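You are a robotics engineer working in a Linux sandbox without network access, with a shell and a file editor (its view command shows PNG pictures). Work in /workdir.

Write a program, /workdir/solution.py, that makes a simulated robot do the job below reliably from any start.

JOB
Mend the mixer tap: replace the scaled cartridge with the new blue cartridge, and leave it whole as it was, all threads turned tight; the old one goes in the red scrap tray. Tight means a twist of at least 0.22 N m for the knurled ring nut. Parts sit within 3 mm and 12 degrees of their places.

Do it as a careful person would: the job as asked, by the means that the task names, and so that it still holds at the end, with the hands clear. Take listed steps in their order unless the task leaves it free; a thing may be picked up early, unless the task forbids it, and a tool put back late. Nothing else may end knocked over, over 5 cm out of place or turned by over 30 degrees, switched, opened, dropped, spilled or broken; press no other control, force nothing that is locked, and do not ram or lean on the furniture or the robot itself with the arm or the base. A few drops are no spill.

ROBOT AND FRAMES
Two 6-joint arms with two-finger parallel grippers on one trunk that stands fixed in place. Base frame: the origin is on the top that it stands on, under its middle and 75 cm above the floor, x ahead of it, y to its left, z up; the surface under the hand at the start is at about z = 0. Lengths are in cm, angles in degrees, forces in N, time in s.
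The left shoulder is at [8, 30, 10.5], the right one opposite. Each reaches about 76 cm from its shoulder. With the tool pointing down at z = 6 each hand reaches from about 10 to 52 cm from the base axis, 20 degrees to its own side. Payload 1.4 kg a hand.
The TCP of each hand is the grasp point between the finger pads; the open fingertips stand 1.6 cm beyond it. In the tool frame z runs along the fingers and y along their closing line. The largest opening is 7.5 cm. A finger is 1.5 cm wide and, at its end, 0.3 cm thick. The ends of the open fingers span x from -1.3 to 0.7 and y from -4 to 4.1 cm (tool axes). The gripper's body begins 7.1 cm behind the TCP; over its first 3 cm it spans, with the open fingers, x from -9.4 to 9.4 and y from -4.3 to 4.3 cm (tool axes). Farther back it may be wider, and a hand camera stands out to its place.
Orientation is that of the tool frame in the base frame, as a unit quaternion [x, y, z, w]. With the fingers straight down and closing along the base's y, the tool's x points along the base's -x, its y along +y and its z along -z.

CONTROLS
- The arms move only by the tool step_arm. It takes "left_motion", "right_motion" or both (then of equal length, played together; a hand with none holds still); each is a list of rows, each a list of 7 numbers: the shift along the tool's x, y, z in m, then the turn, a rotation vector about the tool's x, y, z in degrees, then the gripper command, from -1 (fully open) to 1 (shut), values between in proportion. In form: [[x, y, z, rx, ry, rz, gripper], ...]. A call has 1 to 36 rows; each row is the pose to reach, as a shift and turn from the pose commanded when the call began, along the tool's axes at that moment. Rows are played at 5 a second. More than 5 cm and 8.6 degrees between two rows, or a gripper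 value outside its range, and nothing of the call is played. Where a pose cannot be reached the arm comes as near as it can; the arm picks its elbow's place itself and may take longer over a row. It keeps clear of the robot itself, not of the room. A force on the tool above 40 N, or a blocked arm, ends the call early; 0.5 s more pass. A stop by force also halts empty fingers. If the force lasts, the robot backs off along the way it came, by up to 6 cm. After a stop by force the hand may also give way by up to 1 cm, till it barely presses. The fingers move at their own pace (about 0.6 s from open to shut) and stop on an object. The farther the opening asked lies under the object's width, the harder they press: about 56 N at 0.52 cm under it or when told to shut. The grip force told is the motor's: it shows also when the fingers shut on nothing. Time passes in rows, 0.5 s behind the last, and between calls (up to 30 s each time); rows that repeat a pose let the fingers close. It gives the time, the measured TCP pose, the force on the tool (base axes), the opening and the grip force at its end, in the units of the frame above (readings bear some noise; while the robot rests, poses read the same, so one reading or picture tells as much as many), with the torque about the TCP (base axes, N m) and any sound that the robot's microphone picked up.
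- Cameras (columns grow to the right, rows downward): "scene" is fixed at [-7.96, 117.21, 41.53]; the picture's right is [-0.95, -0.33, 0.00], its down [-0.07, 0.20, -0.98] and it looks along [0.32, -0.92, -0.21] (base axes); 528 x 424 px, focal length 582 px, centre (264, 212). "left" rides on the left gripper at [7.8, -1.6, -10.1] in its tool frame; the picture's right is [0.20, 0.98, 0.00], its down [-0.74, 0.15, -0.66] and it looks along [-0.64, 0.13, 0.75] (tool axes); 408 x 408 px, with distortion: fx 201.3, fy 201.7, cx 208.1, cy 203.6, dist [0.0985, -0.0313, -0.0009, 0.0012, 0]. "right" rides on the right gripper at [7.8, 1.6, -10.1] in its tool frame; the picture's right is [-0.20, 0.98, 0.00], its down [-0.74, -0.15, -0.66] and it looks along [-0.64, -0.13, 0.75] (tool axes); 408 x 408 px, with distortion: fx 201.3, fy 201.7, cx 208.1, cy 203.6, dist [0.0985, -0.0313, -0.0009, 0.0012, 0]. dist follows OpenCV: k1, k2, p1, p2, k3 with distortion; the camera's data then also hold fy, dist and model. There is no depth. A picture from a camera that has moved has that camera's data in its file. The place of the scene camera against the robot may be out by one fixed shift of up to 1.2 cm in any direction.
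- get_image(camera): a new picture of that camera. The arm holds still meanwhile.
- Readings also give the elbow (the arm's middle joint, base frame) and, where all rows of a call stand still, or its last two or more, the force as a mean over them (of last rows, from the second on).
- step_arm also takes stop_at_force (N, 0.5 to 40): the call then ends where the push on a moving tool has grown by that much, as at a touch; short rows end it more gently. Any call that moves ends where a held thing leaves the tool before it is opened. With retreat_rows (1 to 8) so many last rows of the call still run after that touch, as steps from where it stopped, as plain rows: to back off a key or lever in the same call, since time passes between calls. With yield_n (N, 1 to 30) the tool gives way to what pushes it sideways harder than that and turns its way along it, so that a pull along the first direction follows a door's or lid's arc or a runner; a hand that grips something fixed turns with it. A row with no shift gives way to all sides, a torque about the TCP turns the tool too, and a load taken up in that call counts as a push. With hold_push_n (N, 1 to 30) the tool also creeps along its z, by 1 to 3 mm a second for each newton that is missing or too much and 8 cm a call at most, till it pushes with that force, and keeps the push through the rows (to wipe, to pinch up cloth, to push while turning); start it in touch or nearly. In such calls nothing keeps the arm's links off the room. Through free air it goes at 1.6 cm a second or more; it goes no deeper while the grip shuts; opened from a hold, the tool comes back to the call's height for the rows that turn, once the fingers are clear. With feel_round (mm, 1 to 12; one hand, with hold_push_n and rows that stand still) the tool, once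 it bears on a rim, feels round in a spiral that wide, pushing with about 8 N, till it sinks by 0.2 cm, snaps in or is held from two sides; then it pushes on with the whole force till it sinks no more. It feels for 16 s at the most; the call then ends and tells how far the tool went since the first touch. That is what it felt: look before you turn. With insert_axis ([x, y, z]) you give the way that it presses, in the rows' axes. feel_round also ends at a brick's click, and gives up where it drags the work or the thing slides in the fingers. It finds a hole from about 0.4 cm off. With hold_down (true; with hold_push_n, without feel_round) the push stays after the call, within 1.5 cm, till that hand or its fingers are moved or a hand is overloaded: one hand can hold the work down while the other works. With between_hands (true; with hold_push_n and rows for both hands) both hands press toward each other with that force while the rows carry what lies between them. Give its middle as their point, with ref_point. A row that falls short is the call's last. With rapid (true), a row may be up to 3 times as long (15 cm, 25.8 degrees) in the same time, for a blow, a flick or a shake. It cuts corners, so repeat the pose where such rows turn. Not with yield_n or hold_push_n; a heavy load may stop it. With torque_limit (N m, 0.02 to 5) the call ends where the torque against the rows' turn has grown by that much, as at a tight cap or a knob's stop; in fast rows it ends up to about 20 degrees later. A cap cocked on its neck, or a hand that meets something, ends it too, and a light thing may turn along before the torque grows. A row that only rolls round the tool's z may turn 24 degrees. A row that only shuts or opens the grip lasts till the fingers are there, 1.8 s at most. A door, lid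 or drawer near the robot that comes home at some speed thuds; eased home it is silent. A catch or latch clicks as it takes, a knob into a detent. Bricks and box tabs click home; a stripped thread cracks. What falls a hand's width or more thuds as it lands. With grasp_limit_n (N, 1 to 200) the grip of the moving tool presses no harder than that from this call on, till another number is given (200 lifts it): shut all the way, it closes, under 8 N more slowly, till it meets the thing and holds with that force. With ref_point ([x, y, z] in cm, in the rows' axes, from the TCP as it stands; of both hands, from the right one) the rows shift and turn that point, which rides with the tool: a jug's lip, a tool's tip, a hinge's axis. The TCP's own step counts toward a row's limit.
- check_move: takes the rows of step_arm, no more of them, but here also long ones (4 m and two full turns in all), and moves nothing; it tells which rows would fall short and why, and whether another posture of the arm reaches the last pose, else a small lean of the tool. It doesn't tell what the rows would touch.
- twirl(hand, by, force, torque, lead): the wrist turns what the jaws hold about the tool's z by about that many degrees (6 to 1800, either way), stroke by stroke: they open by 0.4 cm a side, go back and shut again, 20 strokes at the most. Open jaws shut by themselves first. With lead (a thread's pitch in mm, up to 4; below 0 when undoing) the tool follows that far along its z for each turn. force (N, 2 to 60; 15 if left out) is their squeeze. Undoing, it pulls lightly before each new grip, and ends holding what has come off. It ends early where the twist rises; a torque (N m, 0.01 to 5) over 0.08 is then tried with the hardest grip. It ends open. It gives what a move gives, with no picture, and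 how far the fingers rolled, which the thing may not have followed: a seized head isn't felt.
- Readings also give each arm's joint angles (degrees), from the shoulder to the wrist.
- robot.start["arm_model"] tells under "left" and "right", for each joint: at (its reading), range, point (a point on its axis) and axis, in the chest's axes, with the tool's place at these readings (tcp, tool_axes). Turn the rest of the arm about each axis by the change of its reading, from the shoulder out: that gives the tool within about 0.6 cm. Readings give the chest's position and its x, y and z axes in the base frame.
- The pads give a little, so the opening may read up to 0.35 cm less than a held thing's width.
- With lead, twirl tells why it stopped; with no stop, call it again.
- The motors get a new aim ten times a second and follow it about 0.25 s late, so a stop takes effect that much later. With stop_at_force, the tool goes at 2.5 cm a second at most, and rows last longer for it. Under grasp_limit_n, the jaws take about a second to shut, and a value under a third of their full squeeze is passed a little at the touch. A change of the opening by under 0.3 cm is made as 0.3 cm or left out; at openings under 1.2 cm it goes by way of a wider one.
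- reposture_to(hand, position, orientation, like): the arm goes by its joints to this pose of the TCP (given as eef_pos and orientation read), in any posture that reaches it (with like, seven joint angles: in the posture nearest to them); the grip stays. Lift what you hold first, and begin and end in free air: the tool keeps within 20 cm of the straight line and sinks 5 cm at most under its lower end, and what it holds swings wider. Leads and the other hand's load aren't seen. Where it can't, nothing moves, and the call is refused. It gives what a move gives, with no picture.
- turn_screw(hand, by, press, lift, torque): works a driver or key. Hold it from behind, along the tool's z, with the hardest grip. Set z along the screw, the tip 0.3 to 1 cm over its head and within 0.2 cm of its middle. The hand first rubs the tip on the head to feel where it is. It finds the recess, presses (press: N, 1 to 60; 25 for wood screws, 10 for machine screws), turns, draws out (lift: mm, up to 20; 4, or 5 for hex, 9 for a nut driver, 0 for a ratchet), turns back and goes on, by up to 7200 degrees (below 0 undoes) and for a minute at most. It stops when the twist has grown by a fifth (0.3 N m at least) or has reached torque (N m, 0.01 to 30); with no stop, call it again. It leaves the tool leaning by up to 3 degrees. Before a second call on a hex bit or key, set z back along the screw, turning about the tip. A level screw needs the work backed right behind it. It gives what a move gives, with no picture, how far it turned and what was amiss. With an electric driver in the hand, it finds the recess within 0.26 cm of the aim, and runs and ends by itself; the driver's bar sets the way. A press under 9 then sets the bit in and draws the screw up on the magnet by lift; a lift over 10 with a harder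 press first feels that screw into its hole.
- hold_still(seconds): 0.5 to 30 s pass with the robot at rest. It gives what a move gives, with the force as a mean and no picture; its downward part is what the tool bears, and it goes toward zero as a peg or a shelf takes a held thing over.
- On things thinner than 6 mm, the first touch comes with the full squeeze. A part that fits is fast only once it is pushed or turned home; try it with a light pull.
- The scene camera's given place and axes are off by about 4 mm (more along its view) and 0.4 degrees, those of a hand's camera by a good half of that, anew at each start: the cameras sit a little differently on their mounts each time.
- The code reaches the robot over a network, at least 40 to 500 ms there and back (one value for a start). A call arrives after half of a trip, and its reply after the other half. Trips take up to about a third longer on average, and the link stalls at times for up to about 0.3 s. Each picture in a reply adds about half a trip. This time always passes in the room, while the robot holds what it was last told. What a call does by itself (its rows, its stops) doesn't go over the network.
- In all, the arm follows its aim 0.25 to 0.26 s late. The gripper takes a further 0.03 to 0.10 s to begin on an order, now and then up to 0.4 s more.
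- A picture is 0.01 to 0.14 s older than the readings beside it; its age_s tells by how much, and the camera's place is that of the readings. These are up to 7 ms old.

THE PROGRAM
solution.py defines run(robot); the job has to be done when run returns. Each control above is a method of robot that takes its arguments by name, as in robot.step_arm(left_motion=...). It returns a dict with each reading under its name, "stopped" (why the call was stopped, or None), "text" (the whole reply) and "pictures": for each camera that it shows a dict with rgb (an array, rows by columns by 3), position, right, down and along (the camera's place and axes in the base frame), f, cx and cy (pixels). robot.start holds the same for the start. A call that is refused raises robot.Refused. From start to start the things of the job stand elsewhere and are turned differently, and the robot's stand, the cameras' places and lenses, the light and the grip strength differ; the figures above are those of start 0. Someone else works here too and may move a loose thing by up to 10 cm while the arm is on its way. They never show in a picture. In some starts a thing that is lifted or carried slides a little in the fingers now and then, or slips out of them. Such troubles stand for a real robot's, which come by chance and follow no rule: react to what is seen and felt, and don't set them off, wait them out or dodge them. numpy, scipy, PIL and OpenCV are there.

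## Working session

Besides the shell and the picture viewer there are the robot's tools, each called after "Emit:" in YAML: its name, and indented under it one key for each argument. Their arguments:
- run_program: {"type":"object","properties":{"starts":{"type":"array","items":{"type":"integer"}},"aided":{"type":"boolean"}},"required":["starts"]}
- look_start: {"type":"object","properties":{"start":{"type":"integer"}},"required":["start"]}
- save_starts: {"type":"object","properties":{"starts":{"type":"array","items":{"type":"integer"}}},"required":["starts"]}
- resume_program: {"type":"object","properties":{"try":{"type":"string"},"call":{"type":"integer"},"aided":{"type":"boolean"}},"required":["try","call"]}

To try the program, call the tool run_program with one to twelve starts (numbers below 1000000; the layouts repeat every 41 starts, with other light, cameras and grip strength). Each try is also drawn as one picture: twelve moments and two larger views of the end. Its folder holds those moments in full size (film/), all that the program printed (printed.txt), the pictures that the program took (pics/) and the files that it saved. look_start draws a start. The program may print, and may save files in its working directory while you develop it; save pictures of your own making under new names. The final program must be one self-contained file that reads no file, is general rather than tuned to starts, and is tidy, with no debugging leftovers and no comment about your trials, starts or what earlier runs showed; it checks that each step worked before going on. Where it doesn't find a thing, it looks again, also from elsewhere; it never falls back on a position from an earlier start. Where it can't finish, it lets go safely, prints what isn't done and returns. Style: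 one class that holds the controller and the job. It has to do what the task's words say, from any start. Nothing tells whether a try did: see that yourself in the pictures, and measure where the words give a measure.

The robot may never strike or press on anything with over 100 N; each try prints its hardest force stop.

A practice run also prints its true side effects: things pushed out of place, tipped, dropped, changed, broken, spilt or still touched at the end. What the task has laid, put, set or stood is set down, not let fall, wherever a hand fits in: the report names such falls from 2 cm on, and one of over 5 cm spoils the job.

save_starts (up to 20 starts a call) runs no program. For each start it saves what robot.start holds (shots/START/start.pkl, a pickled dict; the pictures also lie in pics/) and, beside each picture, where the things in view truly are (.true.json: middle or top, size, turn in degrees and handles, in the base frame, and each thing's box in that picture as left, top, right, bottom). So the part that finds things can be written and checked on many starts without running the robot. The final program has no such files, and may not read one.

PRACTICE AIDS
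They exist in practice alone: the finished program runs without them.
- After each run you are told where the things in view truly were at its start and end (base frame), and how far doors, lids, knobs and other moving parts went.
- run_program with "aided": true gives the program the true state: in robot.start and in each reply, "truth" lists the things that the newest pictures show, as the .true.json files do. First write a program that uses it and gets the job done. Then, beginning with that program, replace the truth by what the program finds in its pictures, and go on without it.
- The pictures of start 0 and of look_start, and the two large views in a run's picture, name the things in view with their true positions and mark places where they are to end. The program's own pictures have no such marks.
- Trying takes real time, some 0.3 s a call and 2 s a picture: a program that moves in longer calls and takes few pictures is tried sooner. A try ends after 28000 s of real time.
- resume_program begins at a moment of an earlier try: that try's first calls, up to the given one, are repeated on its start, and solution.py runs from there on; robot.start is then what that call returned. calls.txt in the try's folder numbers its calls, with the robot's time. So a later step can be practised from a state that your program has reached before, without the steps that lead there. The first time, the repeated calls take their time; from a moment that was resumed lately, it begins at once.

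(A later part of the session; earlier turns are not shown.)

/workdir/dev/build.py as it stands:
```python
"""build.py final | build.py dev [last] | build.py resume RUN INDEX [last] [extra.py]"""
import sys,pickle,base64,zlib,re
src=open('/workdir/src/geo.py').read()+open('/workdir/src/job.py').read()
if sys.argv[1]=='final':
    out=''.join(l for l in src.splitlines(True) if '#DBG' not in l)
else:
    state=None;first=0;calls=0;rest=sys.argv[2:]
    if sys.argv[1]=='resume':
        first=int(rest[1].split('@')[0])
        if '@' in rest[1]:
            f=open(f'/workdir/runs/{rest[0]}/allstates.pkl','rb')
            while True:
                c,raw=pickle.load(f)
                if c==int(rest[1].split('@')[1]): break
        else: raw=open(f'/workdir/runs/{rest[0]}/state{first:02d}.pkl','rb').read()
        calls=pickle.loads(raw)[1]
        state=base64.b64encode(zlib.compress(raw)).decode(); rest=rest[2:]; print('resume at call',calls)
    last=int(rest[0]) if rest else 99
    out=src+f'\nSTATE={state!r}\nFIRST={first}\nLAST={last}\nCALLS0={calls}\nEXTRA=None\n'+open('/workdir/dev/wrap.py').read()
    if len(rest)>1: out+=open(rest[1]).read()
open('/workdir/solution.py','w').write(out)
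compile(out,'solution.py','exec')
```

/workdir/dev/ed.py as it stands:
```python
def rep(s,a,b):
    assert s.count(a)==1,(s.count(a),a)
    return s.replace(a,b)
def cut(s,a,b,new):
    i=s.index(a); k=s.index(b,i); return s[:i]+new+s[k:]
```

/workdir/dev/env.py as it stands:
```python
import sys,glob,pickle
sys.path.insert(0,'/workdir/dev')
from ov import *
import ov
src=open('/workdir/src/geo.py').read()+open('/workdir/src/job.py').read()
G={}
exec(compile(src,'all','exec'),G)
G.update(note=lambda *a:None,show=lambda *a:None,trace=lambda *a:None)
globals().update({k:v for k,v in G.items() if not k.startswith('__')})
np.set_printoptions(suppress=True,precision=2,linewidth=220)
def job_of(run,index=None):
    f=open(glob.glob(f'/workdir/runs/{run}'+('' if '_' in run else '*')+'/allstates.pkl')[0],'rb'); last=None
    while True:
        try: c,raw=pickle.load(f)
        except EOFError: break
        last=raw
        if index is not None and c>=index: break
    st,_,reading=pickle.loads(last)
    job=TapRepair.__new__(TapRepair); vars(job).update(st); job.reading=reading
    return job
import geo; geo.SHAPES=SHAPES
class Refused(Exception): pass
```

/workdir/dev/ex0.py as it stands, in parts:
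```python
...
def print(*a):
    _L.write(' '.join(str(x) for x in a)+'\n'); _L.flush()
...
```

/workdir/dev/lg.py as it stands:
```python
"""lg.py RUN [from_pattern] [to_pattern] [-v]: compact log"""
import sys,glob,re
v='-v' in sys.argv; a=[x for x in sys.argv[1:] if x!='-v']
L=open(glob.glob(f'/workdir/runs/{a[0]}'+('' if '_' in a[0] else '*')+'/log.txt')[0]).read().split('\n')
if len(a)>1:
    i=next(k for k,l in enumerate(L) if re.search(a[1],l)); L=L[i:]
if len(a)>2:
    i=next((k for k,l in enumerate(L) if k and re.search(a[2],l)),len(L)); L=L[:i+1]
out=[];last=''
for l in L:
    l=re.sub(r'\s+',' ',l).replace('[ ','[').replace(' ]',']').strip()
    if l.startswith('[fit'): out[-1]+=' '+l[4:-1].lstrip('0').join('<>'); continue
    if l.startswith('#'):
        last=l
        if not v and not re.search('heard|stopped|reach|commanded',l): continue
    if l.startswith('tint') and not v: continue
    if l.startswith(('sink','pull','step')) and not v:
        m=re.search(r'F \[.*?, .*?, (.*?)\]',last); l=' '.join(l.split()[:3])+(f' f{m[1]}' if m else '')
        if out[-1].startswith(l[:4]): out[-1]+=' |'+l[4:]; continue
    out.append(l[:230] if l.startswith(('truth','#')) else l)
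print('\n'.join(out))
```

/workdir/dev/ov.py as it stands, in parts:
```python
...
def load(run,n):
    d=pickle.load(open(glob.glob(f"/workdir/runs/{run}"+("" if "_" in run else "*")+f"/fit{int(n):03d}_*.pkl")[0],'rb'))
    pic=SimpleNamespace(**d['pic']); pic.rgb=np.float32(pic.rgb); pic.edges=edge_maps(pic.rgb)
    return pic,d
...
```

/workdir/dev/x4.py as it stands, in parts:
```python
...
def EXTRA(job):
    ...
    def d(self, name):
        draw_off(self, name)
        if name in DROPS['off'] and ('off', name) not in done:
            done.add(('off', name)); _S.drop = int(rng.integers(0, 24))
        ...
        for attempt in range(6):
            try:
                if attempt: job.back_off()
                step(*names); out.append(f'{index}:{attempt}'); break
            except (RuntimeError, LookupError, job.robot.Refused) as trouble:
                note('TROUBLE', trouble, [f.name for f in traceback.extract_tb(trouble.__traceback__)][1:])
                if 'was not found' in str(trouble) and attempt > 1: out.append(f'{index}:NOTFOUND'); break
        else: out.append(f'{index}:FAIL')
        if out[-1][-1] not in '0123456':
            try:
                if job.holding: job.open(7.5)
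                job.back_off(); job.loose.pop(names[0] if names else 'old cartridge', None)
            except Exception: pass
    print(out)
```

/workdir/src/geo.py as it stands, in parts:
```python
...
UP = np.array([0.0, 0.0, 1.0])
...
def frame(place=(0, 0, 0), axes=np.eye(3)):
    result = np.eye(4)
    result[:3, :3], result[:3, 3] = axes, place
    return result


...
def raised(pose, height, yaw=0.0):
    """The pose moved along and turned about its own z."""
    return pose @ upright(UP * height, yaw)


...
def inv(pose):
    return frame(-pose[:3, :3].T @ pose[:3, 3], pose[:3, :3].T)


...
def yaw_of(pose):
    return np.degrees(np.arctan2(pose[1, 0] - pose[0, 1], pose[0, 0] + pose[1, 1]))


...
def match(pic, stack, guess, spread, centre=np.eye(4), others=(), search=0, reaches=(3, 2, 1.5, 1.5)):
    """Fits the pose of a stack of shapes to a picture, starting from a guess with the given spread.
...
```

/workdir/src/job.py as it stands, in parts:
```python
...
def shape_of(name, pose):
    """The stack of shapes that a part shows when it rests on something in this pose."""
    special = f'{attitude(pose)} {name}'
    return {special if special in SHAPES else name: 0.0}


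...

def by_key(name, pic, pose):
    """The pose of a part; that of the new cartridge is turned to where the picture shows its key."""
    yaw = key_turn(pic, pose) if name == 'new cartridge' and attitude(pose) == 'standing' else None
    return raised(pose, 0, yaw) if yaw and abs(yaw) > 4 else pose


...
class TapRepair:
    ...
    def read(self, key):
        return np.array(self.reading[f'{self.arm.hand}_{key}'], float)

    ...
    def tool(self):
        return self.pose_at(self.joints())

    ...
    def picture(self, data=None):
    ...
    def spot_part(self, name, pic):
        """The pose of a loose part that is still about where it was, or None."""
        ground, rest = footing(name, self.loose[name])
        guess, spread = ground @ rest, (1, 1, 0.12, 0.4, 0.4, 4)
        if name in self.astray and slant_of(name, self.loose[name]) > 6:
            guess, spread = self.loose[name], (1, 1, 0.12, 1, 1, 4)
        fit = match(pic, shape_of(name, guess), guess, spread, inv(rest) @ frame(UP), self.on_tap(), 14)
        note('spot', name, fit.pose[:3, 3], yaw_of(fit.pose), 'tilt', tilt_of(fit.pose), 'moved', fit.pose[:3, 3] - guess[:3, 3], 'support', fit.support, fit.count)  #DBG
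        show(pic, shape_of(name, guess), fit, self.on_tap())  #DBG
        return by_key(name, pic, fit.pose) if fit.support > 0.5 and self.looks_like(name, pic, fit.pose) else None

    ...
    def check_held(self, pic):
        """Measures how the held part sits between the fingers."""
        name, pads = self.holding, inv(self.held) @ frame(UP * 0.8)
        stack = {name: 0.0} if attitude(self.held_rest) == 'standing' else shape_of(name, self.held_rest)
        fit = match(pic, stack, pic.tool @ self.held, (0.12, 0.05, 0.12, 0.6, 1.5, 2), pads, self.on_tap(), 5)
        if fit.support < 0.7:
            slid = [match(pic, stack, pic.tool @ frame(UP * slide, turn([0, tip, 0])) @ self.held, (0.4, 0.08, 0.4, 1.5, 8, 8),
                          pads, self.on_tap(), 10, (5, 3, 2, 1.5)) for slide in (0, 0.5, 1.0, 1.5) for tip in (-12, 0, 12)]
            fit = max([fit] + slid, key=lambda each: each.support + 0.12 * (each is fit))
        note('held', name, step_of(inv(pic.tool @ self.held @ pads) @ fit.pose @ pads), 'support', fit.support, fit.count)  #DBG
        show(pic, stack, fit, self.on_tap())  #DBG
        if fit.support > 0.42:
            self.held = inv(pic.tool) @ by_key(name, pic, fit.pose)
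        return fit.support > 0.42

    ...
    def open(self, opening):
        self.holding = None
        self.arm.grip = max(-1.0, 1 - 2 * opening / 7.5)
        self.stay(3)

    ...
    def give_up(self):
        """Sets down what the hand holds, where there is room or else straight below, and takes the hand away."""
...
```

```bash
cd /workdir && python3 dev/lg.py 024_start54 '===== 11' | grep -v hypothesis | sed 's/array//g' | grep -vE '^(search)' | cut -c1-190 | head -90
```

```text
===== 11 refit ['lever'] call 1071 cpu 386.41
GRASP lever [-0.1 -0.18 1.86 3.14 -5.44 59.94]
spot lever [25.28 46.28 0.98] -71.07 tilt 0.11 moved [0.35 -0.04 -0.15] support 0.89 120 <259>
spot lever [25.29 46.25 1.04] -70.86 tilt 0.18 moved [0.01 -0.03 0.06] support 0.80 120 <260>
truth mixer.leve [21.5, 45.3, 4.0] y-72 t0
held lever [0. 0.01 -0.03 0.04 0.56 0.2] support 0.85 103 <261>
DROP lever [24.29, 45.71, 17.8]
TROUBLE the lever slipped out of the fingers ['refit', 'p', 'put_on', 'travel', 'play', 'lose_hold']
truth mixer.leve [21.6, 62.8, 1.5] y-72 t90
examined lever [22.39 63. 1.52] tilt 88.96 yaw -152.90 score 79.55 <267>
clearest 7.44 [23.39 60.42 0.05] -161.87 [3.02 0.05 4.31 -0. -0. -150.]
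truth mixer.leve [25.2, 64.2, 1.2] y-137 t0
examined lever [26.01 64.41 1.38] tilt 2.78 yaw -137.25 score 123.87 <272>
clearest 3.28 [27.9 62.36 0.05] -137.25 [0.04 0.09 1.85 -0. -0. -114.]
GRASP lever [0.04 0.05 1.85 1.92 2.68 -113.97]
spot lever [28. 62.45 0.1] -137.83 tilt 0.27 moved [0.09 0.09 0.05] support 0.88 127 <273>
spot lever [27.88 62.53 0.1] -137.93 tilt 0.22 moved [-0.13 0.09 0.] support 0.88 127 <274>
sink 0.30 0.36 f1.3 | -0.00 0.16 f0.6 | -0.30 -0.19 f3.0
truth mixer.leve [25.7, 64.6, 2.7] y-146 t1
held lever [0.02 0. -0.04 0.01 -0.22 -1.67] support 0.74 88 <275>
truth mixer.leve [32.0, 39.4, 20.0] y124 t13
track board [-0.05 -0.06 -0.16 -0.11 0.04 -0.] support 0.84 158 <276>
clearest 50.18 [24.95 46.36 1.13] -113.60 [0.01 0. 1.77 2.14 2.77 -115.57]
truth mixer.leve [21.7, 47.5, 5.0] y-124 t1
held lever [0.01 0. -0.03 -0.03 0.07 -0.31] support 0.65 88 <277>
sink 1.20 1.25 f1.1 | 0.90 0.87 f0.6 | 0.60 0.67 f1.3 | 0.30 0.25 f0.8 | -0.00 0.00 f1.1 | -0.30 -0.11 f10.3
truth mixer.leve [21.8, 47.6, 2.3] y-125 t0
spot lever [24.93 46.27 1.06] -110.00 tilt 0.17 moved [-0.03 -0.07 0.01] support 0.70 116 <278>
GRASP lever [-0.1 -0.18 1.86 3.14 -5.44 59.94]
spot lever [25.12 46.05 1.05] -109.92 tilt 0.14 moved [0.19 -0.22 -0.01] support 0.57 119 <279>
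spot lever [25.13 46.04 1.11] -109.54 tilt 0.16 moved [0.01 -0. 0.06] support 0.54 119 <280>
truth mixer.leve [21.9, 47.6, 4.2] y-125 t1
held lever [-0.02 -0.02 -0.04 -0.14 -0.86 -0.92] support 0.48 102 <281>
truth mixer.leve [26.4, 9.5, 16.8] y-70 t2
held lever [0.01 -0.01 -0.01 -0.13 0.01 0.07] support 0.47 103 <282>
track plate [0.06 -0.12 -0.02 -0.02 0.09 -0.27] support 0.47 249 <283>
truth mixer.leve [26.4, 9.4, 16.4] y-71 t2
held lever [0.01 0. -0.01 -0.05 0.05 -1.16] support 0.49 104 <284>
track plate [0.02 0.07 -0.02 0.02 0.19 0.21] support 0.58 246 <285>
aim [0.05 -0.04 -0.01 -0.23 -0.46 0.7]
sink 2.85 3.03 f0.5 | 2.55 2.54 f2.0 | 2.25 2.20 f1.5 | 1.95 1.90 f1.5 | 1.65 1.53 f1.9 | 1.35 1.42 f6.3 | 1.05 1.34 f10.5
landed lever 1.34 [0. 0. 0.]
truth mixer.leve [26.5, 9.5, 16.4] y-72 t2
held lever [-0.15 0.04 0.15 0.01 1.54 -2.42] support 0.59 101 <286>
track plate [0.02 -0.04 0. -0.08 0.05 -0.2] support 0.47 255 <287>
aim [0.15 0.18 -0.13 -1.29 0.51 2.19]
truth mixer.leve [26.1, 9.6, 16.4] y-74 t1
held lever [0.01 0. -0.02 -0.07 0.03 -0.38] support 0.55 101 <288>
track plate [0.06 0.01 0.03 -0. 0.09 -0.1] support 0.48 229 <289>
aim [-0.17 -0.08 -0.03 -0.48 0.43 0.68]
sink 2.84 2.86 f2.4 | 2.54 2.46 f1.7 | 2.24 2.32 f1.9 | 1.94 1.91 f1.9 | 1.64 1.60 f2.4 | 1.34 1.41 f3.2 | 1.04 1.26 f7.5 | 0.74 1.21 f11.7
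landed lever 1.21 [-0.06 0.05 0.]
truth mixer.leve [26.3, 9.6, 16.4] y-75 t1
held lever [0.03 -0. -0.03 -0.03 0.15 0.71] support 0.53 101 <290>
track plate [0.05 -0.12 0.02 0.1 0.21 0.2] support 0.46 246 <291>
aim [-0.05 0.14 0.03 -0.05 0.29 -1.4]
sink 2.89 2.87 f2.8 | 2.59 2.57 f1.9 | 2.29 2.28 f-1.1 | 1.99 2.11 f2.4 | 1.69 1.56 f1.1 | 1.39 1.49 f6.4 | 1.09 1.45 f11.5
landed lever 1.45 [0.01 -0.11 0.]
truth mixer.leve [26.1, 9.3, 16.4] y-74 t0
held lever [0.01 0. -0.01 -0.02 0.03 0.55] support 0.50 101 <292>
track plate [-0.06 0.21 0.01 -0.02 -0.12 0.17] support 0.48 248 <293>
aim [0.19 -0.18 -0.02 0.09 0.26 -0.75]
truth mixer.leve [26.3, 9.5, 16.4] y-73 t0
held lever [0. 0. -0.01 0.04 0. 0.42] support 0.51 101 <294>
track plate [-0.02 -0.01 -0. -0.08 0.08 0.09] support 0.49 249 <295>
aim [0.08 0.02 -0.03 0.14 0.09 -0.8]
sink 2.87 2.95 f1.9 | 2.57 2.53 f2.6 | 2.27 2.13 f-1.5 | 1.97 2.10 f1.9 | 1.67 1.59 f2.8 | 1.37 1.33 f4.0 | 1.07 1.29 f9.5
landed lever 1.29 [0.08 0.11 0.]
truth mixer.leve [26.4, 9.5, 16.4] y-72 t0
held lever [0.01 0. -0.01 0.06 0.06 0.51] support 0.55 101 <296>
track plate [0.07 -0.08 0. -0.11 0.14 -0.18] support 0.51 244 <297>
aim [0.04 0.08 -0.01 -0.11 -0.43 0.01]
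sink 2.85 2.80 f1.5 | 2.55 2.62 f1.9 | 2.25 2.21 f2.4 | 2.19 2.20 f2.6 | 2.13 2.11 f2.4 | 2.07 2.01 f1.2 | 1.77 1.83 f1.5 | 1.47 1.56 f2.5 | 1.17 1.49 f8.8 | 0.87 1.43 f15.0
landed lever 1.43 [-0.16 -0.03 0.]
truth mixer.leve [26.2, 9.4, 16.4] y-72 t0
held lever [0.01 -0. -0. 0.06 0.11 0.07] support 0.51 101 <298>
track plate [-0.04 0.05 -0.02 -0.04 -0.09 -0.11] support 0.48 248 <299>
aim [0.16 -0.14 0.03 -0.27 0.03 -0.1]
sink 2.87 2.92 f0.5 | 2.57 2.59 f2.4 | 2.27 2.20 f3.2 | 1.97 2.03 f1.4 | 1.67 1.68 f1.4 | 1.37 1.46 f4.8 | 1.07 1.32 f8.4 | 0.77 1.29 f14.0
landed lever 1.29 [0.15 -0.1 0.]
truth mixer.leve [26.3, 9.5, 16.3] y-72 t0
held lever [0. -0. -0. -0.01 -0.04 -0.3] support 0.54 101 <300>
track plate [0.04 0.07 -0.02 0.01 0.07 0.24] support 0.43 238 <301>
truth mixer.leve [20.6, 15.1, 23.7] y-117 t15
slab plate [29.25 9.5] -144.00 0.38
fits 0.42 12.18 [30.66 10.12 -0.26] -53.81 0.57 <302>
truth mixer.leve [21.1, 15.6, 23.7] y-115 t15
slab plate [29.25 9.5] -141.00 0.38
fits 0.40 4.56 [30.45 10.45 0.08] -53.17 0.99 <303>
truth mixer.leve [21.4, 15.1, 23.6] y-116 t15
```

```bash
cd /workdir && python3 - <<'EOF'
import sys; sys.path.insert(0,'dev')
from ed import rep,cut
s=open('src/job.py').read()
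s=rep(s,"def by_key(name, pic, pose):",'''def match_part(name, pic, stack, guess, *options):
    """Fits a part to a picture. The lever may have swivelled, so it is tried at several turns."""
    fits = [match(pic, stack, raised(guess, 0, yaw), *options) for yaw in (0, -7, 7, -14, 14, -21, 21)[:7 if name == 'lever' else 1]]
    return max(fits, key=lambda each: each.support + 0.08 * (each is fits[0]))


def by_key(name, pic, pose):''')
s=rep(s,"fit = match(pic, shape_of(name, guess), guess, spread, inv(rest)","fit = match_part(name, pic, shape_of(name, guess), guess, spread, inv(rest)")
s=rep(s,"fit = match(pic, stack, pic.tool @ self.held, (0.12,","fit = match_part(name, pic, stack, pic.tool @ self.held, (0.12,")
open('src/job.py','w').write(s)
EOF
cd dev; cat > t15.py <<'EOF'
from env import *
import re
half=int(sys.argv[1])
for f in sorted(glob.glob('/workdir/runs/02[34]*/log.txt'))[half::2]:
    run=f.split('/')[-2]; L=open(f).read().split('\n'); out=[]
    for k,l in enumerate(L):
        if l.startswith(('held lever','spot lever')):
            n=int(re.search(r'fit(\d+)',L[k+1])[1]); pic,d=load(run,n); g=d['fit']['pose']
            fit=match_part('lever',pic,d['stack'],g,(0.12, 0.05, 0.12, 0.6, 1.5, 2) if l[0]=='h' else (1, 1, 0.12, 0.4, 0.4, 4),inv(g)@pic.tool@frame(UP*0.8) if l[0]=='h' else frame(UP),d['others'],5 if l[0]=='h' else 14)
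            dy=yaw_of(inv(g)@fit.pose)
            out.append(f"{l[0]}{d['fit']['support']:.2f}"+(f">{fit.support:.2f}({dy:.0f}@{n})" if abs(dy)>3 else ''))
    print(run,' '.join(out[:26]))
EOF
(OMP_NUM_THREADS=1 python3 t15.py 0 > /tmp/o0 & OMP_NUM_THREADS=1 python3 t15.py 1 > /tmp/o1; wait); sort /tmp/o0 /tmp/o1
```

```text
023_start1 h0.86 h0.87 s0.88 s0.82 s0.80 h0.92 h0.85 h0.78
023_start13 h0.83 h0.86 s0.88 s0.85 s0.79 h0.86 h0.69 h0.70 h0.71 h0.71 h0.71 h0.74 h0.72 h0.72
023_start15 h0.82 h0.82 s0.88 s0.85 s0.78 h0.80 h0.75 h0.76
023_start17 h0.83 h0.83 s0.88 s0.85 s0.80 h0.90 h0.75 h0.74
023_start19 h0.76 h0.73 s0.87 s0.12>0.20(-13@116) s0.88 s0.71 h0.75 h0.76 h0.78
023_start3 h0.67 h0.85 s0.82 s0.02 s0.85 s0.82 h0.82 h0.77 h0.76
023_start49 h0.71 h0.85 s0.79 s0.80 s0.76 h0.76 h0.75 h0.77
023_start5 h0.77 h0.75 s0.84 s0.91 s0.75 h0.73 h0.74 h0.74
023_start50 h0.82 h0.73 s0.87 s0.86 s0.73 h0.83 h0.77 h0.81
023_start51 h0.83 h0.87 s0.96 s0.94 s0.82 h0.77 h0.73 h0.76 h0.74 h0.66 h0.68
023_start52 
023_start53 h0.83 h0.87 s0.92 s0.91 s0.84 h0.82 h0.70 h0.74
024_start52 h0.85 s0.74 s0.75 h0.66 h0.73 s0.72 s0.91 s0.88 h0.92 s0.87 s0.87 h0.93 h0.76 s0.82 s0.91 s0.83 h0.78 h0.86 h0.91
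024_start54 h0.79 s0.66 s0.57 h0.57 h0.87 s0.88 s0.89 s0.80 h0.85 s0.88 s0.88 h0.74>0.84(21@275) h0.65>0.75(-10@277) s0.70>0.81(14@278) s0.57>0.81(-15@279) s0.54>0.73(-15@280) h0.48>0.71(-16@281) h0.47>0.60(-15@282) h0.49 h0.59>0.77(-20@286) h0.55>0.77(-20@288) h0.53>0.76(-20@290) h0.50>0.78(-19@292) h0.51>0.75(-19@294) h0.55>0.84(-18@296) h0.51>0.81(-18@298)
024_start55 h0.73 s0.92 s0.82 h0.83 s0.72 s0.70 h0.82 h0.86 s0.81 s0.89 s0.79 s0.87 s0.78 h0.81 h0.81 h0.81
024_start56 h0.87 h0.58 h0.62 s0.74 s0.89 s0.68 h0.81 s0.89 s0.88 h0.81 h0.82 h0.82
024_start57 h0.80 s0.45 s0.27 s0.45 s0.40 s0.37
024_start58 h0.74 s0.59 s0.60 s0.86 s0.83 h0.73 h0.81 s0.82 s0.70 s0.72 s0.68 s0.76 h0.69 h0.81 s0.57>0.66(16@65) s0.47>0.70(14@321) s0.77 s0.75 h0.82
```

```bash
cd /workdir && python3 - <<'EOF'
import sys; sys.path.insert(0,'dev')
from ed import rep,cut
x=open('dev/x4.py').read()
x=cut(x,"        if out[-1][-1] not in","    print(out)","""        if out[-1][-1] not in '0123456':
            job.give_up(); break
""")
open('dev/x4.py','w').write(x)
EOF
python3 dev/build.py dev 99 dev/x4.py
```

```text
(no output)
```

Emit:
run_program:
  starts: [52,57,59,60,82,83,84,85]
  aided: true

```text
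start 52: the program ran to its end; ended at 890 s after 267 calls; force stops 0; side effects: none; picture: runs/025_start52/film.png
truly, at the start (base frame, cm): mixer tap middle [34.1, 18.5, 4.9], turned -62.0 degrees; blue cartridge middle [35.4, 37.7, 4.5], turned -87.0 degrees; red collar ring middle [35.6, 19.3, 11.2], turned -62.0 degrees; dome cover middle [35.6, 19.3, 9.6], turned -62.0 degrees; mixer lever middle [33.1, 18.0, 13.2], turned -62.0 degrees; red scrap tray top [28.2, -10.2, 0.4], turned -60.0 degrees; spare parts board middle [28.2, 43.3, 0.6], turned -87.0 degrees; mixer tap leaflet middle [58.1, 15.4, 13.3], turned -88.0 degrees; red scrap tray middle [28.2, -10.2, 1.1], turned -60.0 degrees
truly, at the end (base frame, cm): mixer tap middle [34.1, 18.5, 4.9], turned -62.0 degrees; blue cartridge middle [35.4, 37.7, 4.5], turned -87.0 degrees; red collar ring middle [25.5, 42.8, 4.0], turned -11.0 degrees; dome cover middle [35.6, 19.3, 9.6], turned -62.0 degrees; mixer lever middle [23.3, 44.0, 2.3], turned -112.0 degrees; scaled cartridge middle [35.4, 19.2, 10.1], turned -62.0 degrees; red scrap tray top [28.2, -10.2, 0.4], turned -60.0 degrees; spare parts board middle [28.2, 43.3, 0.6], turned -87.0 degrees; red scrap tray middle [28.2, -10.2, 1.1], turned -60.0 degrees; mixer tap leaflet middle [58.9, 15.2, 13.3], turned -90.0 degrees
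['0:0', '1:2', '2:NOTFOUND']

start 57: the program ran to its end; ended at 1895 s after 335 calls; force stops 0; side effects: none; picture: runs/025_start57/film.png
truly, at the start (base frame, cm): mixer tap middle [20.3, -3.7, 4.9], turned -72.0 degrees; blue cartridge middle [36.2, 15.4, 4.5], turned -100.0 degrees; red collar ring middle [21.9, -3.2, 11.2], turned -72.0 degrees; dome cover middle [21.9, -3.2, 9.6], turned -72.0 degrees; mixer lever middle [19.2, -4.1, 13.2], turned -72.0 degrees; red scrap tray top [26.6, -26.4, 0.4], turned -94.0 degrees; spare parts board middle [30.5, 22.5, 0.6], turned -100.0 degrees; red scrap tray middle [26.6, -26.4, 1.1], turned -94.0 degrees; mixer tap leaflet middle [57.2, -3.5, 13.3], turned -87.0 degrees
truly, at the end (base frame, cm): mixer tap middle [20.3, -3.7, 4.9], turned -72.0 degrees; blue cartridge middle [38.4, 17.9, 4.5], turned -130.0 degrees; red collar ring middle [21.9, -3.2, 11.2], turned -72.0 degrees; dome cover middle [21.9, -3.2, 9.6], turned -72.0 degrees; mixer lever middle [30.5, 27.6, 2.6], turned -52.0 degrees; scaled cartridge middle [21.7, -3.3, 10.1], turned -72.0 degrees; red scrap tray top [26.6, -26.4, 0.4], turned -94.0 degrees; red scrap tray middle [26.6, -26.4, 1.1], turned -94.0 degrees; spare parts board middle [30.5, 22.5, 0.6], turned -100.0 degrees; mixer tap leaflet middle [57.2, -3.5, 13.3], turned -87.0 degrees
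['0:0', '1:NOTFOUND']

start 59: the program ran to its end; ended at 571 s after 220 calls; force stops 0; side effects: none; picture: runs/025_start59/film.png
truly, at the start (base frame, cm): mixer tap middle [28.2, 5.5, 4.9], turned -65.0 degrees; blue cartridge middle [36.3, 23.9, 4.5], turned -93.0 degrees; dome cover middle [29.7, 6.3, 9.6], turned -65.0 degrees; mixer lever middle [27.2, 5.1, 13.2], turned -65.0 degrees; red scrap tray top [37.8, -16.8, 0.4], turned -75.0 degrees; spare parts board middle [29.8, 30.3, 0.6], turned -93.0 degrees; red scrap tray middle [37.8, -16.8, 1.1], turned -75.0 degrees; mixer tap leaflet middle [58.3, 16.3, 13.3], turned -94.0 degrees
truly, at the end (base frame, cm): mixer tap middle [28.2, 5.5, 4.9], turned -65.0 degrees; blue cartridge middle [36.7, 23.9, 4.5], turned -93.0 degrees; red collar ring middle [30.3, 35.1, 1.6], turned -10.0 degrees; knurled ring nut middle [29.7, 6.3, 9.5], turned -65.0 degrees; dome cover middle [25.9, 25.4, 3.4], turned 18.0 degrees; mixer lever middle [24.8, 33.4, 2.3], turned -43.0 degrees; scaled cartridge middle [29.6, 6.2, 10.1], turned -65.0 degrees; red scrap tray top [37.8, -16.8, 0.4], turned -75.0 degrees; spare parts board middle [29.8, 30.3, 0.6], turned -93.0 degrees; red scrap tray middle [37.8, -16.8, 1.1], turned -75.0 degrees
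['0:0', '1:1', '2:2', '3:FAIL']

start 60: the program ran to its end; ended at 1380 s after 215 calls; force stops 0; side effects: none; picture: runs/025_start60/film.png
truly, at the start (base frame, cm): mixer tap middle [26.3, 12.7, 4.9], turned -98.0 degrees; blue cartridge middle [38.3, 33.3, 4.5], turned -79.0 degrees; red collar ring middle [28.0, 12.5, 11.2], turned -98.0 degrees; dome cover middle [28.0, 12.5, 9.6], turned -98.0 degrees; mixer lever middle [25.2, 12.9, 13.2], turned -98.0 degrees; red scrap tray top [27.2, -15.7, 0.4], turned -95.0 degrees; spare parts board middle [30.4, 37.9, 0.6], turned -79.0 degrees; red scrap tray middle [27.2, -15.7, 1.1], turned -95.0 degrees; mixer tap leaflet middle [52.1, 0.2, 13.3], turned -99.0 degrees
truly, at the end (base frame, cm): mixer tap middle [26.3, 12.7, 4.9], turned -98.0 degrees; blue cartridge middle [38.3, 33.3, 4.5], turned -79.0 degrees; red collar ring middle [28.0, 12.5, 11.2], turned -98.0 degrees; dome cover middle [28.0, 12.5, 9.6], turned -98.0 degrees; mixer lever middle [-0.6, 14.8, 1.5], turned -42.0 degrees; scaled cartridge middle [27.8, 12.5, 10.1], turned -98.0 degrees; red scrap tray top [27.2, -15.7, 0.4], turned -95.0 degrees; spare parts board middle [30.4, 37.9, 0.6], turned -79.0 degrees; red scrap tray middle [27.2, -15.7, 1.1], turned -95.0 degrees; mixer tap leaflet middle [52.1, 0.2, 13.3], turned -99.0 degrees
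['0:0', '1:NOTFOUND']

start 82: the program ran to its end; ended at 5817 s after 1866 calls; force stops 0; side effects: none; picture: runs/025_start82/film.png
truly, at the start (base frame, cm): mixer tap middle [30.4, 15.0, 4.9], turned -64.0 degrees; blue cartridge middle [36.5, 39.3, 4.5], turned -102.0 degrees; dome cover middle [32.0, 15.8, 9.6], turned -64.0 degrees; mixer lever middle [29.5, 14.6, 13.2], turned -64.0 degrees; red scrap tray top [30.2, -8.5, 0.4], turned -78.0 degrees; mixer tap leaflet middle [56.8, 15.6, 13.3], turned -91.0 degrees; spare parts board middle [31.1, 46.5, 0.6], turned -102.0 degrees; red scrap tray middle [30.2, -8.5, 1.1], turned -78.0 degrees
truly, at the end (base frame, cm): mixer tap middle [30.5, 15.0, 4.9], turned -64.0 degrees; dome cover middle [32.0, 15.8, 9.6], turned 148.0 degrees; mixer lever middle [29.5, 14.5, 13.2], turned -64.0 degrees; scaled cartridge middle [29.0, -6.3, 1.5], turned 27.0 degrees; red scrap tray top [30.3, -8.8, 0.4], turned -78.0 degrees; spare parts board middle [31.1, 46.5, 0.6], turned -102.0 degrees; red scrap tray middle [30.3, -8.8, 1.1], turned -78.0 degrees; mixer tap leaflet middle [58.1, 15.7, 13.3], turned -90.0 degrees
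['0:0', '1:2', '2:1', '3:1', '4:1', '5:0', '6:2', '7:4', '8:1', '9:1', '10:1', '11:1', '12:0']

start 83: the program ran to its end; ended at 1488 s after 284 calls; force stops 0; side effects: none; picture: runs/025_start83/film.png
truly, at the start (base frame, cm): mixer tap middle [34.0, 13.6, 4.9], turned -105.0 degrees; blue cartridge middle [38.0, 39.3, 4.5], turned -73.0 degrees; red collar ring middle [35.6, 13.1, 11.2], turned -105.0 degrees; dome cover middle [35.6, 13.1, 9.6], turned -105.0 degrees; mixer lever middle [32.9, 13.8, 13.2], turned -105.0 degrees; red scrap tray top [34.8, -11.0, 0.4], turned -108.0 degrees; mixer tap leaflet middle [56.9, 21.1, 13.3], turned -91.0 degrees; spare parts board middle [29.7, 43.0, 0.6], turned -73.0 degrees; red scrap tray middle [34.8, -11.0, 1.1], turned -108.0 degrees
truly, at the end (base frame, cm): mixer tap middle [34.0, 13.6, 4.9], turned -105.0 degrees; blue cartridge middle [38.0, 39.4, 4.5], turned -73.0 degrees; red collar ring middle [35.6, 13.1, 11.2], turned -105.0 degrees; dome cover middle [35.6, 13.1, 9.6], turned -105.0 degrees; mixer lever middle [24.2, 48.5, 2.6], turned -166.0 degrees; scaled cartridge middle [35.4, 13.2, 10.1], turned -105.0 degrees; red scrap tray top [34.8, -11.0, 0.4], turned -108.0 degrees; spare parts board middle [29.7, 43.1, 0.6], turned -73.0 degrees; red scrap tray middle [34.8, -11.0, 1.1], turned -108.0 degrees; mixer tap leaflet middle [56.9, 21.1, 13.3], turned -91.0 degrees
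['0:0', '1:NOTFOUND']

start 84: the program ran to its end; ended at 4017 s after 1869 calls; force stops 0; side effects: none; picture: runs/025_start84/film.png
truly, at the start (base frame, cm): mixer tap middle [29.8, 12.5, 4.9], turned -119.0 degrees; blue cartridge middle [39.8, 33.9, 4.5], turned -95.0 degrees; dome cover middle [31.3, 11.7, 9.6], turned -119.0 degrees; mixer lever middle [28.9, 13.0, 13.2], turned -119.0 degrees; red scrap tray top [30.5, -10.2, 0.4], turned -92.0 degrees; spare parts board middle [33.5, 40.4, 0.6], turned -95.0 degrees; red scrap tray middle [30.5, -10.2, 1.1], turned -92.0 degrees; mixer tap leaflet middle [55.1, 4.5, 13.3], turned -93.0 degrees
truly, at the end (base frame, cm): mixer tap middle [29.8, 12.5, 4.9], turned -119.0 degrees; blue cartridge middle [39.8, 33.9, 4.5], turned -95.0 degrees; red collar ring middle [31.1, 40.4, 1.6], turned -97.0 degrees; knurled ring nut middle [5.8, 51.3, 2.0], turned -134.0 degrees; dome cover middle [23.3, 33.7, 2.2], turned -33.0 degrees; scaled cartridge middle [31.2, 11.7, 10.1], turned -119.0 degrees; red scrap tray top [30.5, -10.2, 0.4], turned -92.0 degrees; spare parts board middle [33.5, 40.4, 0.6], turned -95.0 degrees; red scrap tray middle [30.5, -10.2, 1.1], turned -92.0 degrees
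['0:0', '1:1', '2:1', '3:2', '4:FAIL']

start 85: the program ran to its end; ended at 1057 s after 295 calls; force stops 0; side effects: none; picture: runs/025_start85/film.png
truly, at the start (base frame, cm): mixer tap middle [20.4, -0.6, 4.9], turned -106.0 degrees; blue cartridge middle [35.7, 18.8, 4.5], turned -104.0 degrees; dome cover middle [22.0, -1.0, 9.6], turned -106.0 degrees; mixer lever middle [19.3, -0.3, 13.2], turned -106.0 degrees; red scrap tray top [32.9, -31.7, 0.4], turned -121.0 degrees; red scrap tray middle [32.9, -31.7, 1.1], turned -121.0 degrees; spare parts board middle [30.5, 26.3, 0.6], turned -104.0 degrees; mixer tap leaflet middle [57.5, -2.3, 13.3], turned -95.0 degrees
truly, at the end (base frame, cm): mixer tap middle [20.4, -0.6, 4.9], turned -106.0 degrees; dome cover middle [22.0, -1.0, 9.6], turned -106.0 degrees; scaled cartridge middle [21.8, -1.0, 10.1], turned -106.0 degrees; red scrap tray top [32.9, -31.7, 0.4], turned -121.0 degrees; red scrap tray middle [32.9, -31.7, 1.1], turned -121.0 degrees; spare parts board middle [30.5, 26.3, 0.6], turned -104.0 degrees
['0:0', '1:2', '2:NOTFOUND']
```

```bash
cd /workdir; cat > dev/sh.sh <<'EOF'
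python3 /workdir/dev/lg.py "$@" | grep -v hypothesis | sed 's/array//g' | grep -vE '^(search|slab|fits|track board|unknown)' | sed "s/\['remove', 'put_by', /[/; s/\['refit', 'put_by', /[/" | cut -c1-170
EOF
chmod +x dev/sh.sh; dev/sh.sh 025_start57 'DROP lever' | head -40; echo; dev/sh.sh 025_start83 'DROP lever' | head -30
```

```text
DROP lever [26.86, 5.35, 19.12]
TROUBLE the lever slipped out of the fingers ['free_spot', 'view', 'travel', 'play', 'lose_hold']
truth blue.cart [38.4, 17.9, 4.5] y-130 t0; mixer.leve [35.2, 9.6, 2.4] y40 t113
examined lever [34.6 10.29 1.67] tilt 153.78 yaw -161.60 score 35.84 <52> <53> <54> <55>
examined lever [35. 10.17 2.77] tilt 109.79 yaw -166.83 score 53.02 <59>
clearest 3.49 [36.23 7.69 0.41] -63.52 [-0.1 0. 2.9 0. 0. 0.]
sink 4.20 4.28 f-1.0 | 3.90 3.82 f1.0 | 3.60 3.53 f1.5 | 3.30 3.27 f1.5 | 3.00 3.02 f0.1 | 2.70 2.86 f1.0 | 2.40 2.30 f0.6 | 2.10 2.23 f1.7 | 1.80 1.81 f0.9 | 1.50 1.63 f
clearest 2.49 [32.38 24.38 1.47] -57.00 [-0.1 0.13 2.67 -0.12 0.19 0.03]
truth mixer.leve [31.3, 26.4, 6.0] y125 t90
held lever [-0.17 -0.02 0.08 0.74 -13.36 4.04] support 0.49 77 <60>
sink 1.20 1.34 f0.7 | 0.90 0.90 f-0.9 | 0.60 0.47 f0.0 | 0.30 0.26 f1.7 | 0.00 0.04 f2.0 | -0.30 -0.06 f7.9
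truth mixer.leve [30.5, 27.6, 2.6] y-52 t90
TROUBLE the lever was not found ['find_part']
TROUBLE the lever was not found ['find_part']
END call 335 cpu 1068.45


DROP lever [36.57, 28.27, 18.22]
TROUBLE the lever slipped out of the fingers ['free_spot', 'view', 'travel', 'play', 'lose_hold']
truth blue.cart [38.0, 39.4, 4.5] y-73 t0; mixer.leve [31.6, 30.1, 1.8] y66 t170; scale.cart [35.4, 13.2, 10.1] y-105 t0; parts.boar [29.7, 43.1, 0.6] y-73 t0
examined lever [30.19 29.73 3.09] tilt 167.64 yaw -11.40 score 64.41 <23>
clearest 1.39 [32.71 28.61 0.72] -24.04 [-0.1 0. 2.9 0. 0. 0.]
sink 4.20 4.38 f1.5 | 3.90 3.94 f1.5 | 3.60 3.67 f0.7 | 3.30 3.31 f1.7 | 3.00 3.07 f1.4 | 2.70 2.63 f1.5 | 2.40 2.42 f1.5 | 2.10 2.15 f1.8 | 1.80 1.77 f1.8 | 1.50 1.45 f2
clearest 2.45 [29.38 43.51 2.17] 75.00 [-0.14 -0.02 2.82 -0.03 -0.34 0.06]
truth mixer.leve [30.0, 41.8, 6.0] y166 t169
held lever [-0.22 0.01 -0.16 0.08 1.43 0.36] support 0.56 103 <24>
sink 1.20 1.28 f0.1 | 0.90 0.98 f1.4 | 0.60 0.63 f0.4 | 0.30 0.29 f0.6 | -0.00 -0.07 f1.5 | -0.30 -0.16 f10.9
truth mixer.leve [30.0, 40.9, 2.3] y167 t180
examined lever [28.77 40.57 3.47] tilt 178.34 yaw -1.70 score 106.64 <29>
clearest 1.13 [29.44 43.29 2.27] 166.23 [0.04 0.09 2.6 -0. -0. -114.]
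GRASP lever [0.08 -0.1 -0.22 97.23 149.72 1.17]
spot lever [29.26 43.43 4.53] -175.09 tilt 179.94 moved [-0.19 0.14 -0.12] support 0.62 128 <30>
spot lever [29.33 43.54 4.57] -87.29 tilt 179.93 moved [0.08 0.11 0.03] support 0.54 128 <31>
sink 0.27 0.34 f1.1 | -0.03 0.09 f2.3 | -0.33 -0.17 f2.2
truth mixer.leve [30.0, 41.0, 4.1] y167 t178
held lever [-0.35 0.11 0.43 0.29 0.44 1.16] support 0.85 101 <32>
clearest 10.76 [26.06 48.08 2.17] 102.00 [0.51 0. 2.65 0. 36. 0.]
truth mixer.leve [24.0, 47.7, 5.3] y104 t177
held lever [0.05 0.01 -0.08 0.23 0.62 -0.01] support 0.76 100 <33>
sink 1.20 1.26 f1.2 | 0.90 0.98 f1.9 | 0.60 0.56 f1.6 | 0.30 0.28 f1.9 | -0.00 -0.01 f4.1 | -0.30 -0.12 f9.1
truth mixer.leve [24.2, 47.5, 2.3] y104 t180
spot lever [26.04 48.03 4.35] -69.93 tilt 179.91 moved [-0.01 -0.08 -0.11] support 0.59 128 <34>
GRASP lever [0.51 -0. -0.27 171.14 0. 55.76]
spot lever [25.27 47.74 4.33] -133.54 tilt 179.97 moved [-0.77 -0.3 -0.02] support 0.70 113 <35>
spot lever [25.18 47.86 4.34] 4.28 tilt 179.98 moved [-0.09 0.12 0.] support 0.67 97 <36>
spot lever [25.08 47.89 4.38] -87.33 tilt 179.99 moved [-0.1 0.03 0.04] support 0.65 100 <37>
sink 0.26 0.37 f2.6 | -0.04 0.32 f4.8 | -0.34 0.26 f6.6 | -0.64 0.20 f8.3 | -0.94 0.13 f8.7
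```

```bash
cd /workdir && dev/sh.sh 025_start59 'DROP dome' | head -24; echo; dev/sh.sh 025_start84 'DROP nut' | head -44; echo; dev/sh.sh 025_start85 'DROP collar' | head -10
```

```text
DROP dome [26.78, 30.27, 19.39]
TROUBLE the dome slipped out of the fingers ['free_spot', 'view', 'travel', 'play', 'lose_hold']
truth blue.cart [36.6, 23.8, 4.5] y-91 t0; colla.ring [30.3, 35.1, 1.6] y-10 t0; dome.cove [30.9, 30.0, 2.2] y59 t180
examined dome [32.75 29.68 2.24] tilt 177.90 yaw -51.59 score 108.84 <47>
clearest 12.98 [32.75 29.68 -0.06] -25.79 [-0.1 0. 3.3 0. 0. 0.]
sink 4.20 4.25 f2.4 | 3.90 3.84 f-0.5 | 3.60 3.70 f1.2 | 3.30 3.31 f1.2 | 3.00 2.90 f1.5 | 2.70 2.80 f1.3 | 2.40 2.39 f1.9 | 2.10 2.13 f1.9 | 1.80 1.86 f1.8 | 1.50 1.48 f
clearest 3.81 [29.49 25.02 1.17] 33.00 [0.09 0.01 3.26 -0.43 -0.55 -0.25]
truth blue.cart [36.7, 23.9, 4.5] y-93 t0; dome.cove [27.8, 25.4, 6.2] y118 t179
held dome [-0.66 0.07 0.44 0.29 -2.46 1.6] support 0.70 127 <48>
sink 1.20 1.19 f2.3 | 0.90 0.85 f1.6 | 0.60 0.57 f1.8 | 0.30 0.25 f0.7 | -0.00 0.04 f1.6 | -0.30 -0.29 f2.7 | -0.60 -0.59 f2.8 | -0.90 -0.80 f1.4 | -1.20 -1.24 f2.6 | -1.
truth dome.cove [27.2, 25.0, 2.2] y121 t180
examined dome [29.02 24.62 2.38] tilt 178.91 yaw 76.69 score 108.05 <53>
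clearest 0.33 [29.02 24.62 1.25] -179.99 [0.1 -0.03 2.6 0. 0. 165.]
GRASP dome [0.08 0.04 -0.35 23.39 -177.7 -1.22]
spot dome [28.86 24.36 3.55] 111.45 tilt 179.94 moved [-0.15 -0.26 0.04] support 0.52 143 <54>
spot dome [29.08 24.57 3.51] -135.59 tilt 179.90 moved [0.22 0.21 -0.04] support 0.57 143 <55>
sink 0.34 0.46 f1.6 | 0.04 0.08 f1.8 | -0.26 -0.20 f2.2
truth dome.cove [27.2, 25.0, 3.8] y121 t178
held dome [0.18 0.01 0.16 0.09 0.84 -0.03] support 0.67 131 <56>
clearest 15.47 [26.55 25.64 1.17] -72.00 [0.51 0. 2.65 0. 36. 0.]
truth dome.cove [24.7, 26.2, 4.6] y64 t178
held dome [-0. 0.01 -0.02 0.02 0.61 0.01] support 0.69 131 <57>
sink 1.20 1.29 f1.9 | 0.90 0.91 f2.5 | 0.60 0.62 f2.3 | 0.30 0.38 f4.1 | -0.00 0.24 f14.0
truth dome.cove [24.7, 26.0, 2.2] y63 t180

DROP nut [33.85, 28.07, 18.91]
TROUBLE the nut slipped out of the fingers ['free_spot', 'view', 'travel', 'play', 'lose_hold']
truth ring.nut [31.0, 24.0, 0.7] y-161 t180
examined nut [31.87 24.51 0.56] tilt 178.49 yaw -98.10 score 120.34 <161>
clearest 98.30 [31.87 24.51 -1.44] -49.05 [-0.11 0.03 3.06 -17.25 2.27 164.16]
sink 4.20 4.31 f2.1 | 3.90 3.88 f3.1 | 3.60 3.36 f0.4 | 3.30 3.34 f1.2 | 3.00 3.06 f1.5 | 2.70 2.74 f3.0 | 2.40 2.38 f2.3 | 2.10 2.14 f1.3 | 1.80 1.85 f2.1 | 1.50 1.53 f1
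clearest 9.00 [11.6 56.42 0.27] 6.00 [-0.09 0.07 4.39 -17.38 3.57 164.35]
truth ring.nut [11.2, 56.1, 4.8] y-100 t179
held nut [-0.04 0. -0.01 -0.04 -1.6 -0.14] support 0.80 166 <162>
sink 1.20 1.19 f0.7 | 0.90 0.86 f0.1 | 0.84 0.82 f1.4 | 0.54 0.55 f1.8 | 0.48 0.50 f1.8 | 0.18 0.20 f0.4 | -0.12 -0.19 f1.7 | -0.42 -0.49 f-0.6 | -0.72 -0.76 f1.6 | -1.02
truth ring.nut [11.5, 55.8, 0.7] y-100 t180
examined nut [11.76 56.24 1.] tilt 177.14 yaw -46.82 score 162.14 <167>
clearest 0.24 [11.75 56.25 0.31] 179.98 [0.03 0.1 1.85 -0. -0. -105.]
GRASP nut [0.1 -0.07 -0.47 108.7 141.66 3.9]
spot nut [11.78 56.37 1.72] -94.42 tilt 179.90 moved [0.03 0.12 0.03] support 0.71 189 <168>
spot nut [11.84 56.45 1.65] -175.80 tilt 179.87 moved [0.06 0.08 -0.07] support 0.65 187 <169>
sink 0.37 0.47 f3.3 | 0.07 0.16 f2.6 | -0.23 0.07 f12.5
truth ring.nut [11.5, 56.1, 2.2] y-102 t178
held nut [-0.06 0.03 -0.1 -0.24 0.54 -0.14] support 0.62 156 <170>
clearest 15.34 [5.99 51.01 0.27] 135.00 [0.51 0. 1.9 0. 36. 0.]
truth ring.nut [5.8, 50.6, 3.3] y-42 t179
held nut [0.03 -0.02 -0.05 -0.08 0.36 0.07] support 0.65 155 <171>
sink 1.20 1.15 f1.6 | 0.90 0.87 f1.3 | 0.84 0.80 f0.0 | 0.54 0.67 f1.3 | 0.24 0.24 f0.9 | -0.06 0.07 f7.7 | -0.36 0.02 f18.5
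truth ring.nut [5.8, 50.5, 0.7] y-41 t180
spot nut [5.94 50.98 1.68] -175.94 tilt 179.86 moved [0.06 -0.04 -0.06] support 0.73 189 <172>
GRASP nut [0.51 -0. -0.52 171.1 0.06 55.5]
spot nut [6.12 50.66 1.73] -123.15 tilt 179.91 moved [0.18 -0.32 0.06] support 0.80 173 <173>
spot nut [6.1 50.82 1.84] -52.14 tilt 179.94 moved [-0.02 0.16 0.11] support 0.88 164 <174>
sink 0.19 0.20 f2.1 | -0.11 -0.14 f2.3
truth ring.nut [5.5, 50.6, 4.1] y0 t93
sink 1.20 1.27 f1.9 | 0.90 0.84 f0.2 | 0.84 0.86 f0.9 | 0.54 0.45 f-0.1 | 0.24 0.28 f4.1 | -0.06 0.23 f7.4 | -0.36 0.18 f9.8
truth ring.nut [5.3, 50.9, 2.0] y28 t91
truth ring.nut [5.1, 50.5, 2.0] y46 t90
examined nut [5.31 50.88 2.3] tilt 91.27 yaw -37.09 score 76.15 <179>
clearest 7.39 [5.57 50.63 0.29] -44.09 [2.02 -0.05 4.46 0. 0. 150.]
truth ring.nut [2.8, 52.8, 0.7] y-35 t180
examined nut [2.99 53.14 1.09] tilt 176.60 yaw 18.18 score 158.20 <184>
clearest 0.34 [2.97 53.14 0.4] 179.99 [-0.03 0.1 1.85 0. 0. -75.]
GRASP nut [0.06 -0.11 -0.47 140.82 108.05 3.62]
spot nut [3.02 53.29 1.79] -103.53 tilt 179.93 moved [0.05 0.16 0.01] support 0.77 189 <185>
spot nut [3.01 53.28 1.8] 128.35 tilt 179.94 moved [-0.01 -0.02 0.01] support 0.66 188 <186>
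sink 0.29 0.34 f2.3 | -0.01 0.15 f2.2 | -0.31 -0.00 f11.6
truth ring.nut [2.7, 53.1, 2.1] y-37 t177
held nut [0.04 0.01 -0.03 -0.08 -2.51 0.04] support 0.63 161 <187>

DROP collar [33.12, 28.86, 19.77]
TROUBLE the collar slipped out of the fingers ['set_down', 'travel', 'play', 'lose_hold']
truth colla.ring [57.3, 48.9, 1.3] y-149 t90
TROUBLE the collar was not found ['find_part']
TROUBLE the collar was not found ['find_part']
END call 295 cpu 421.57
```

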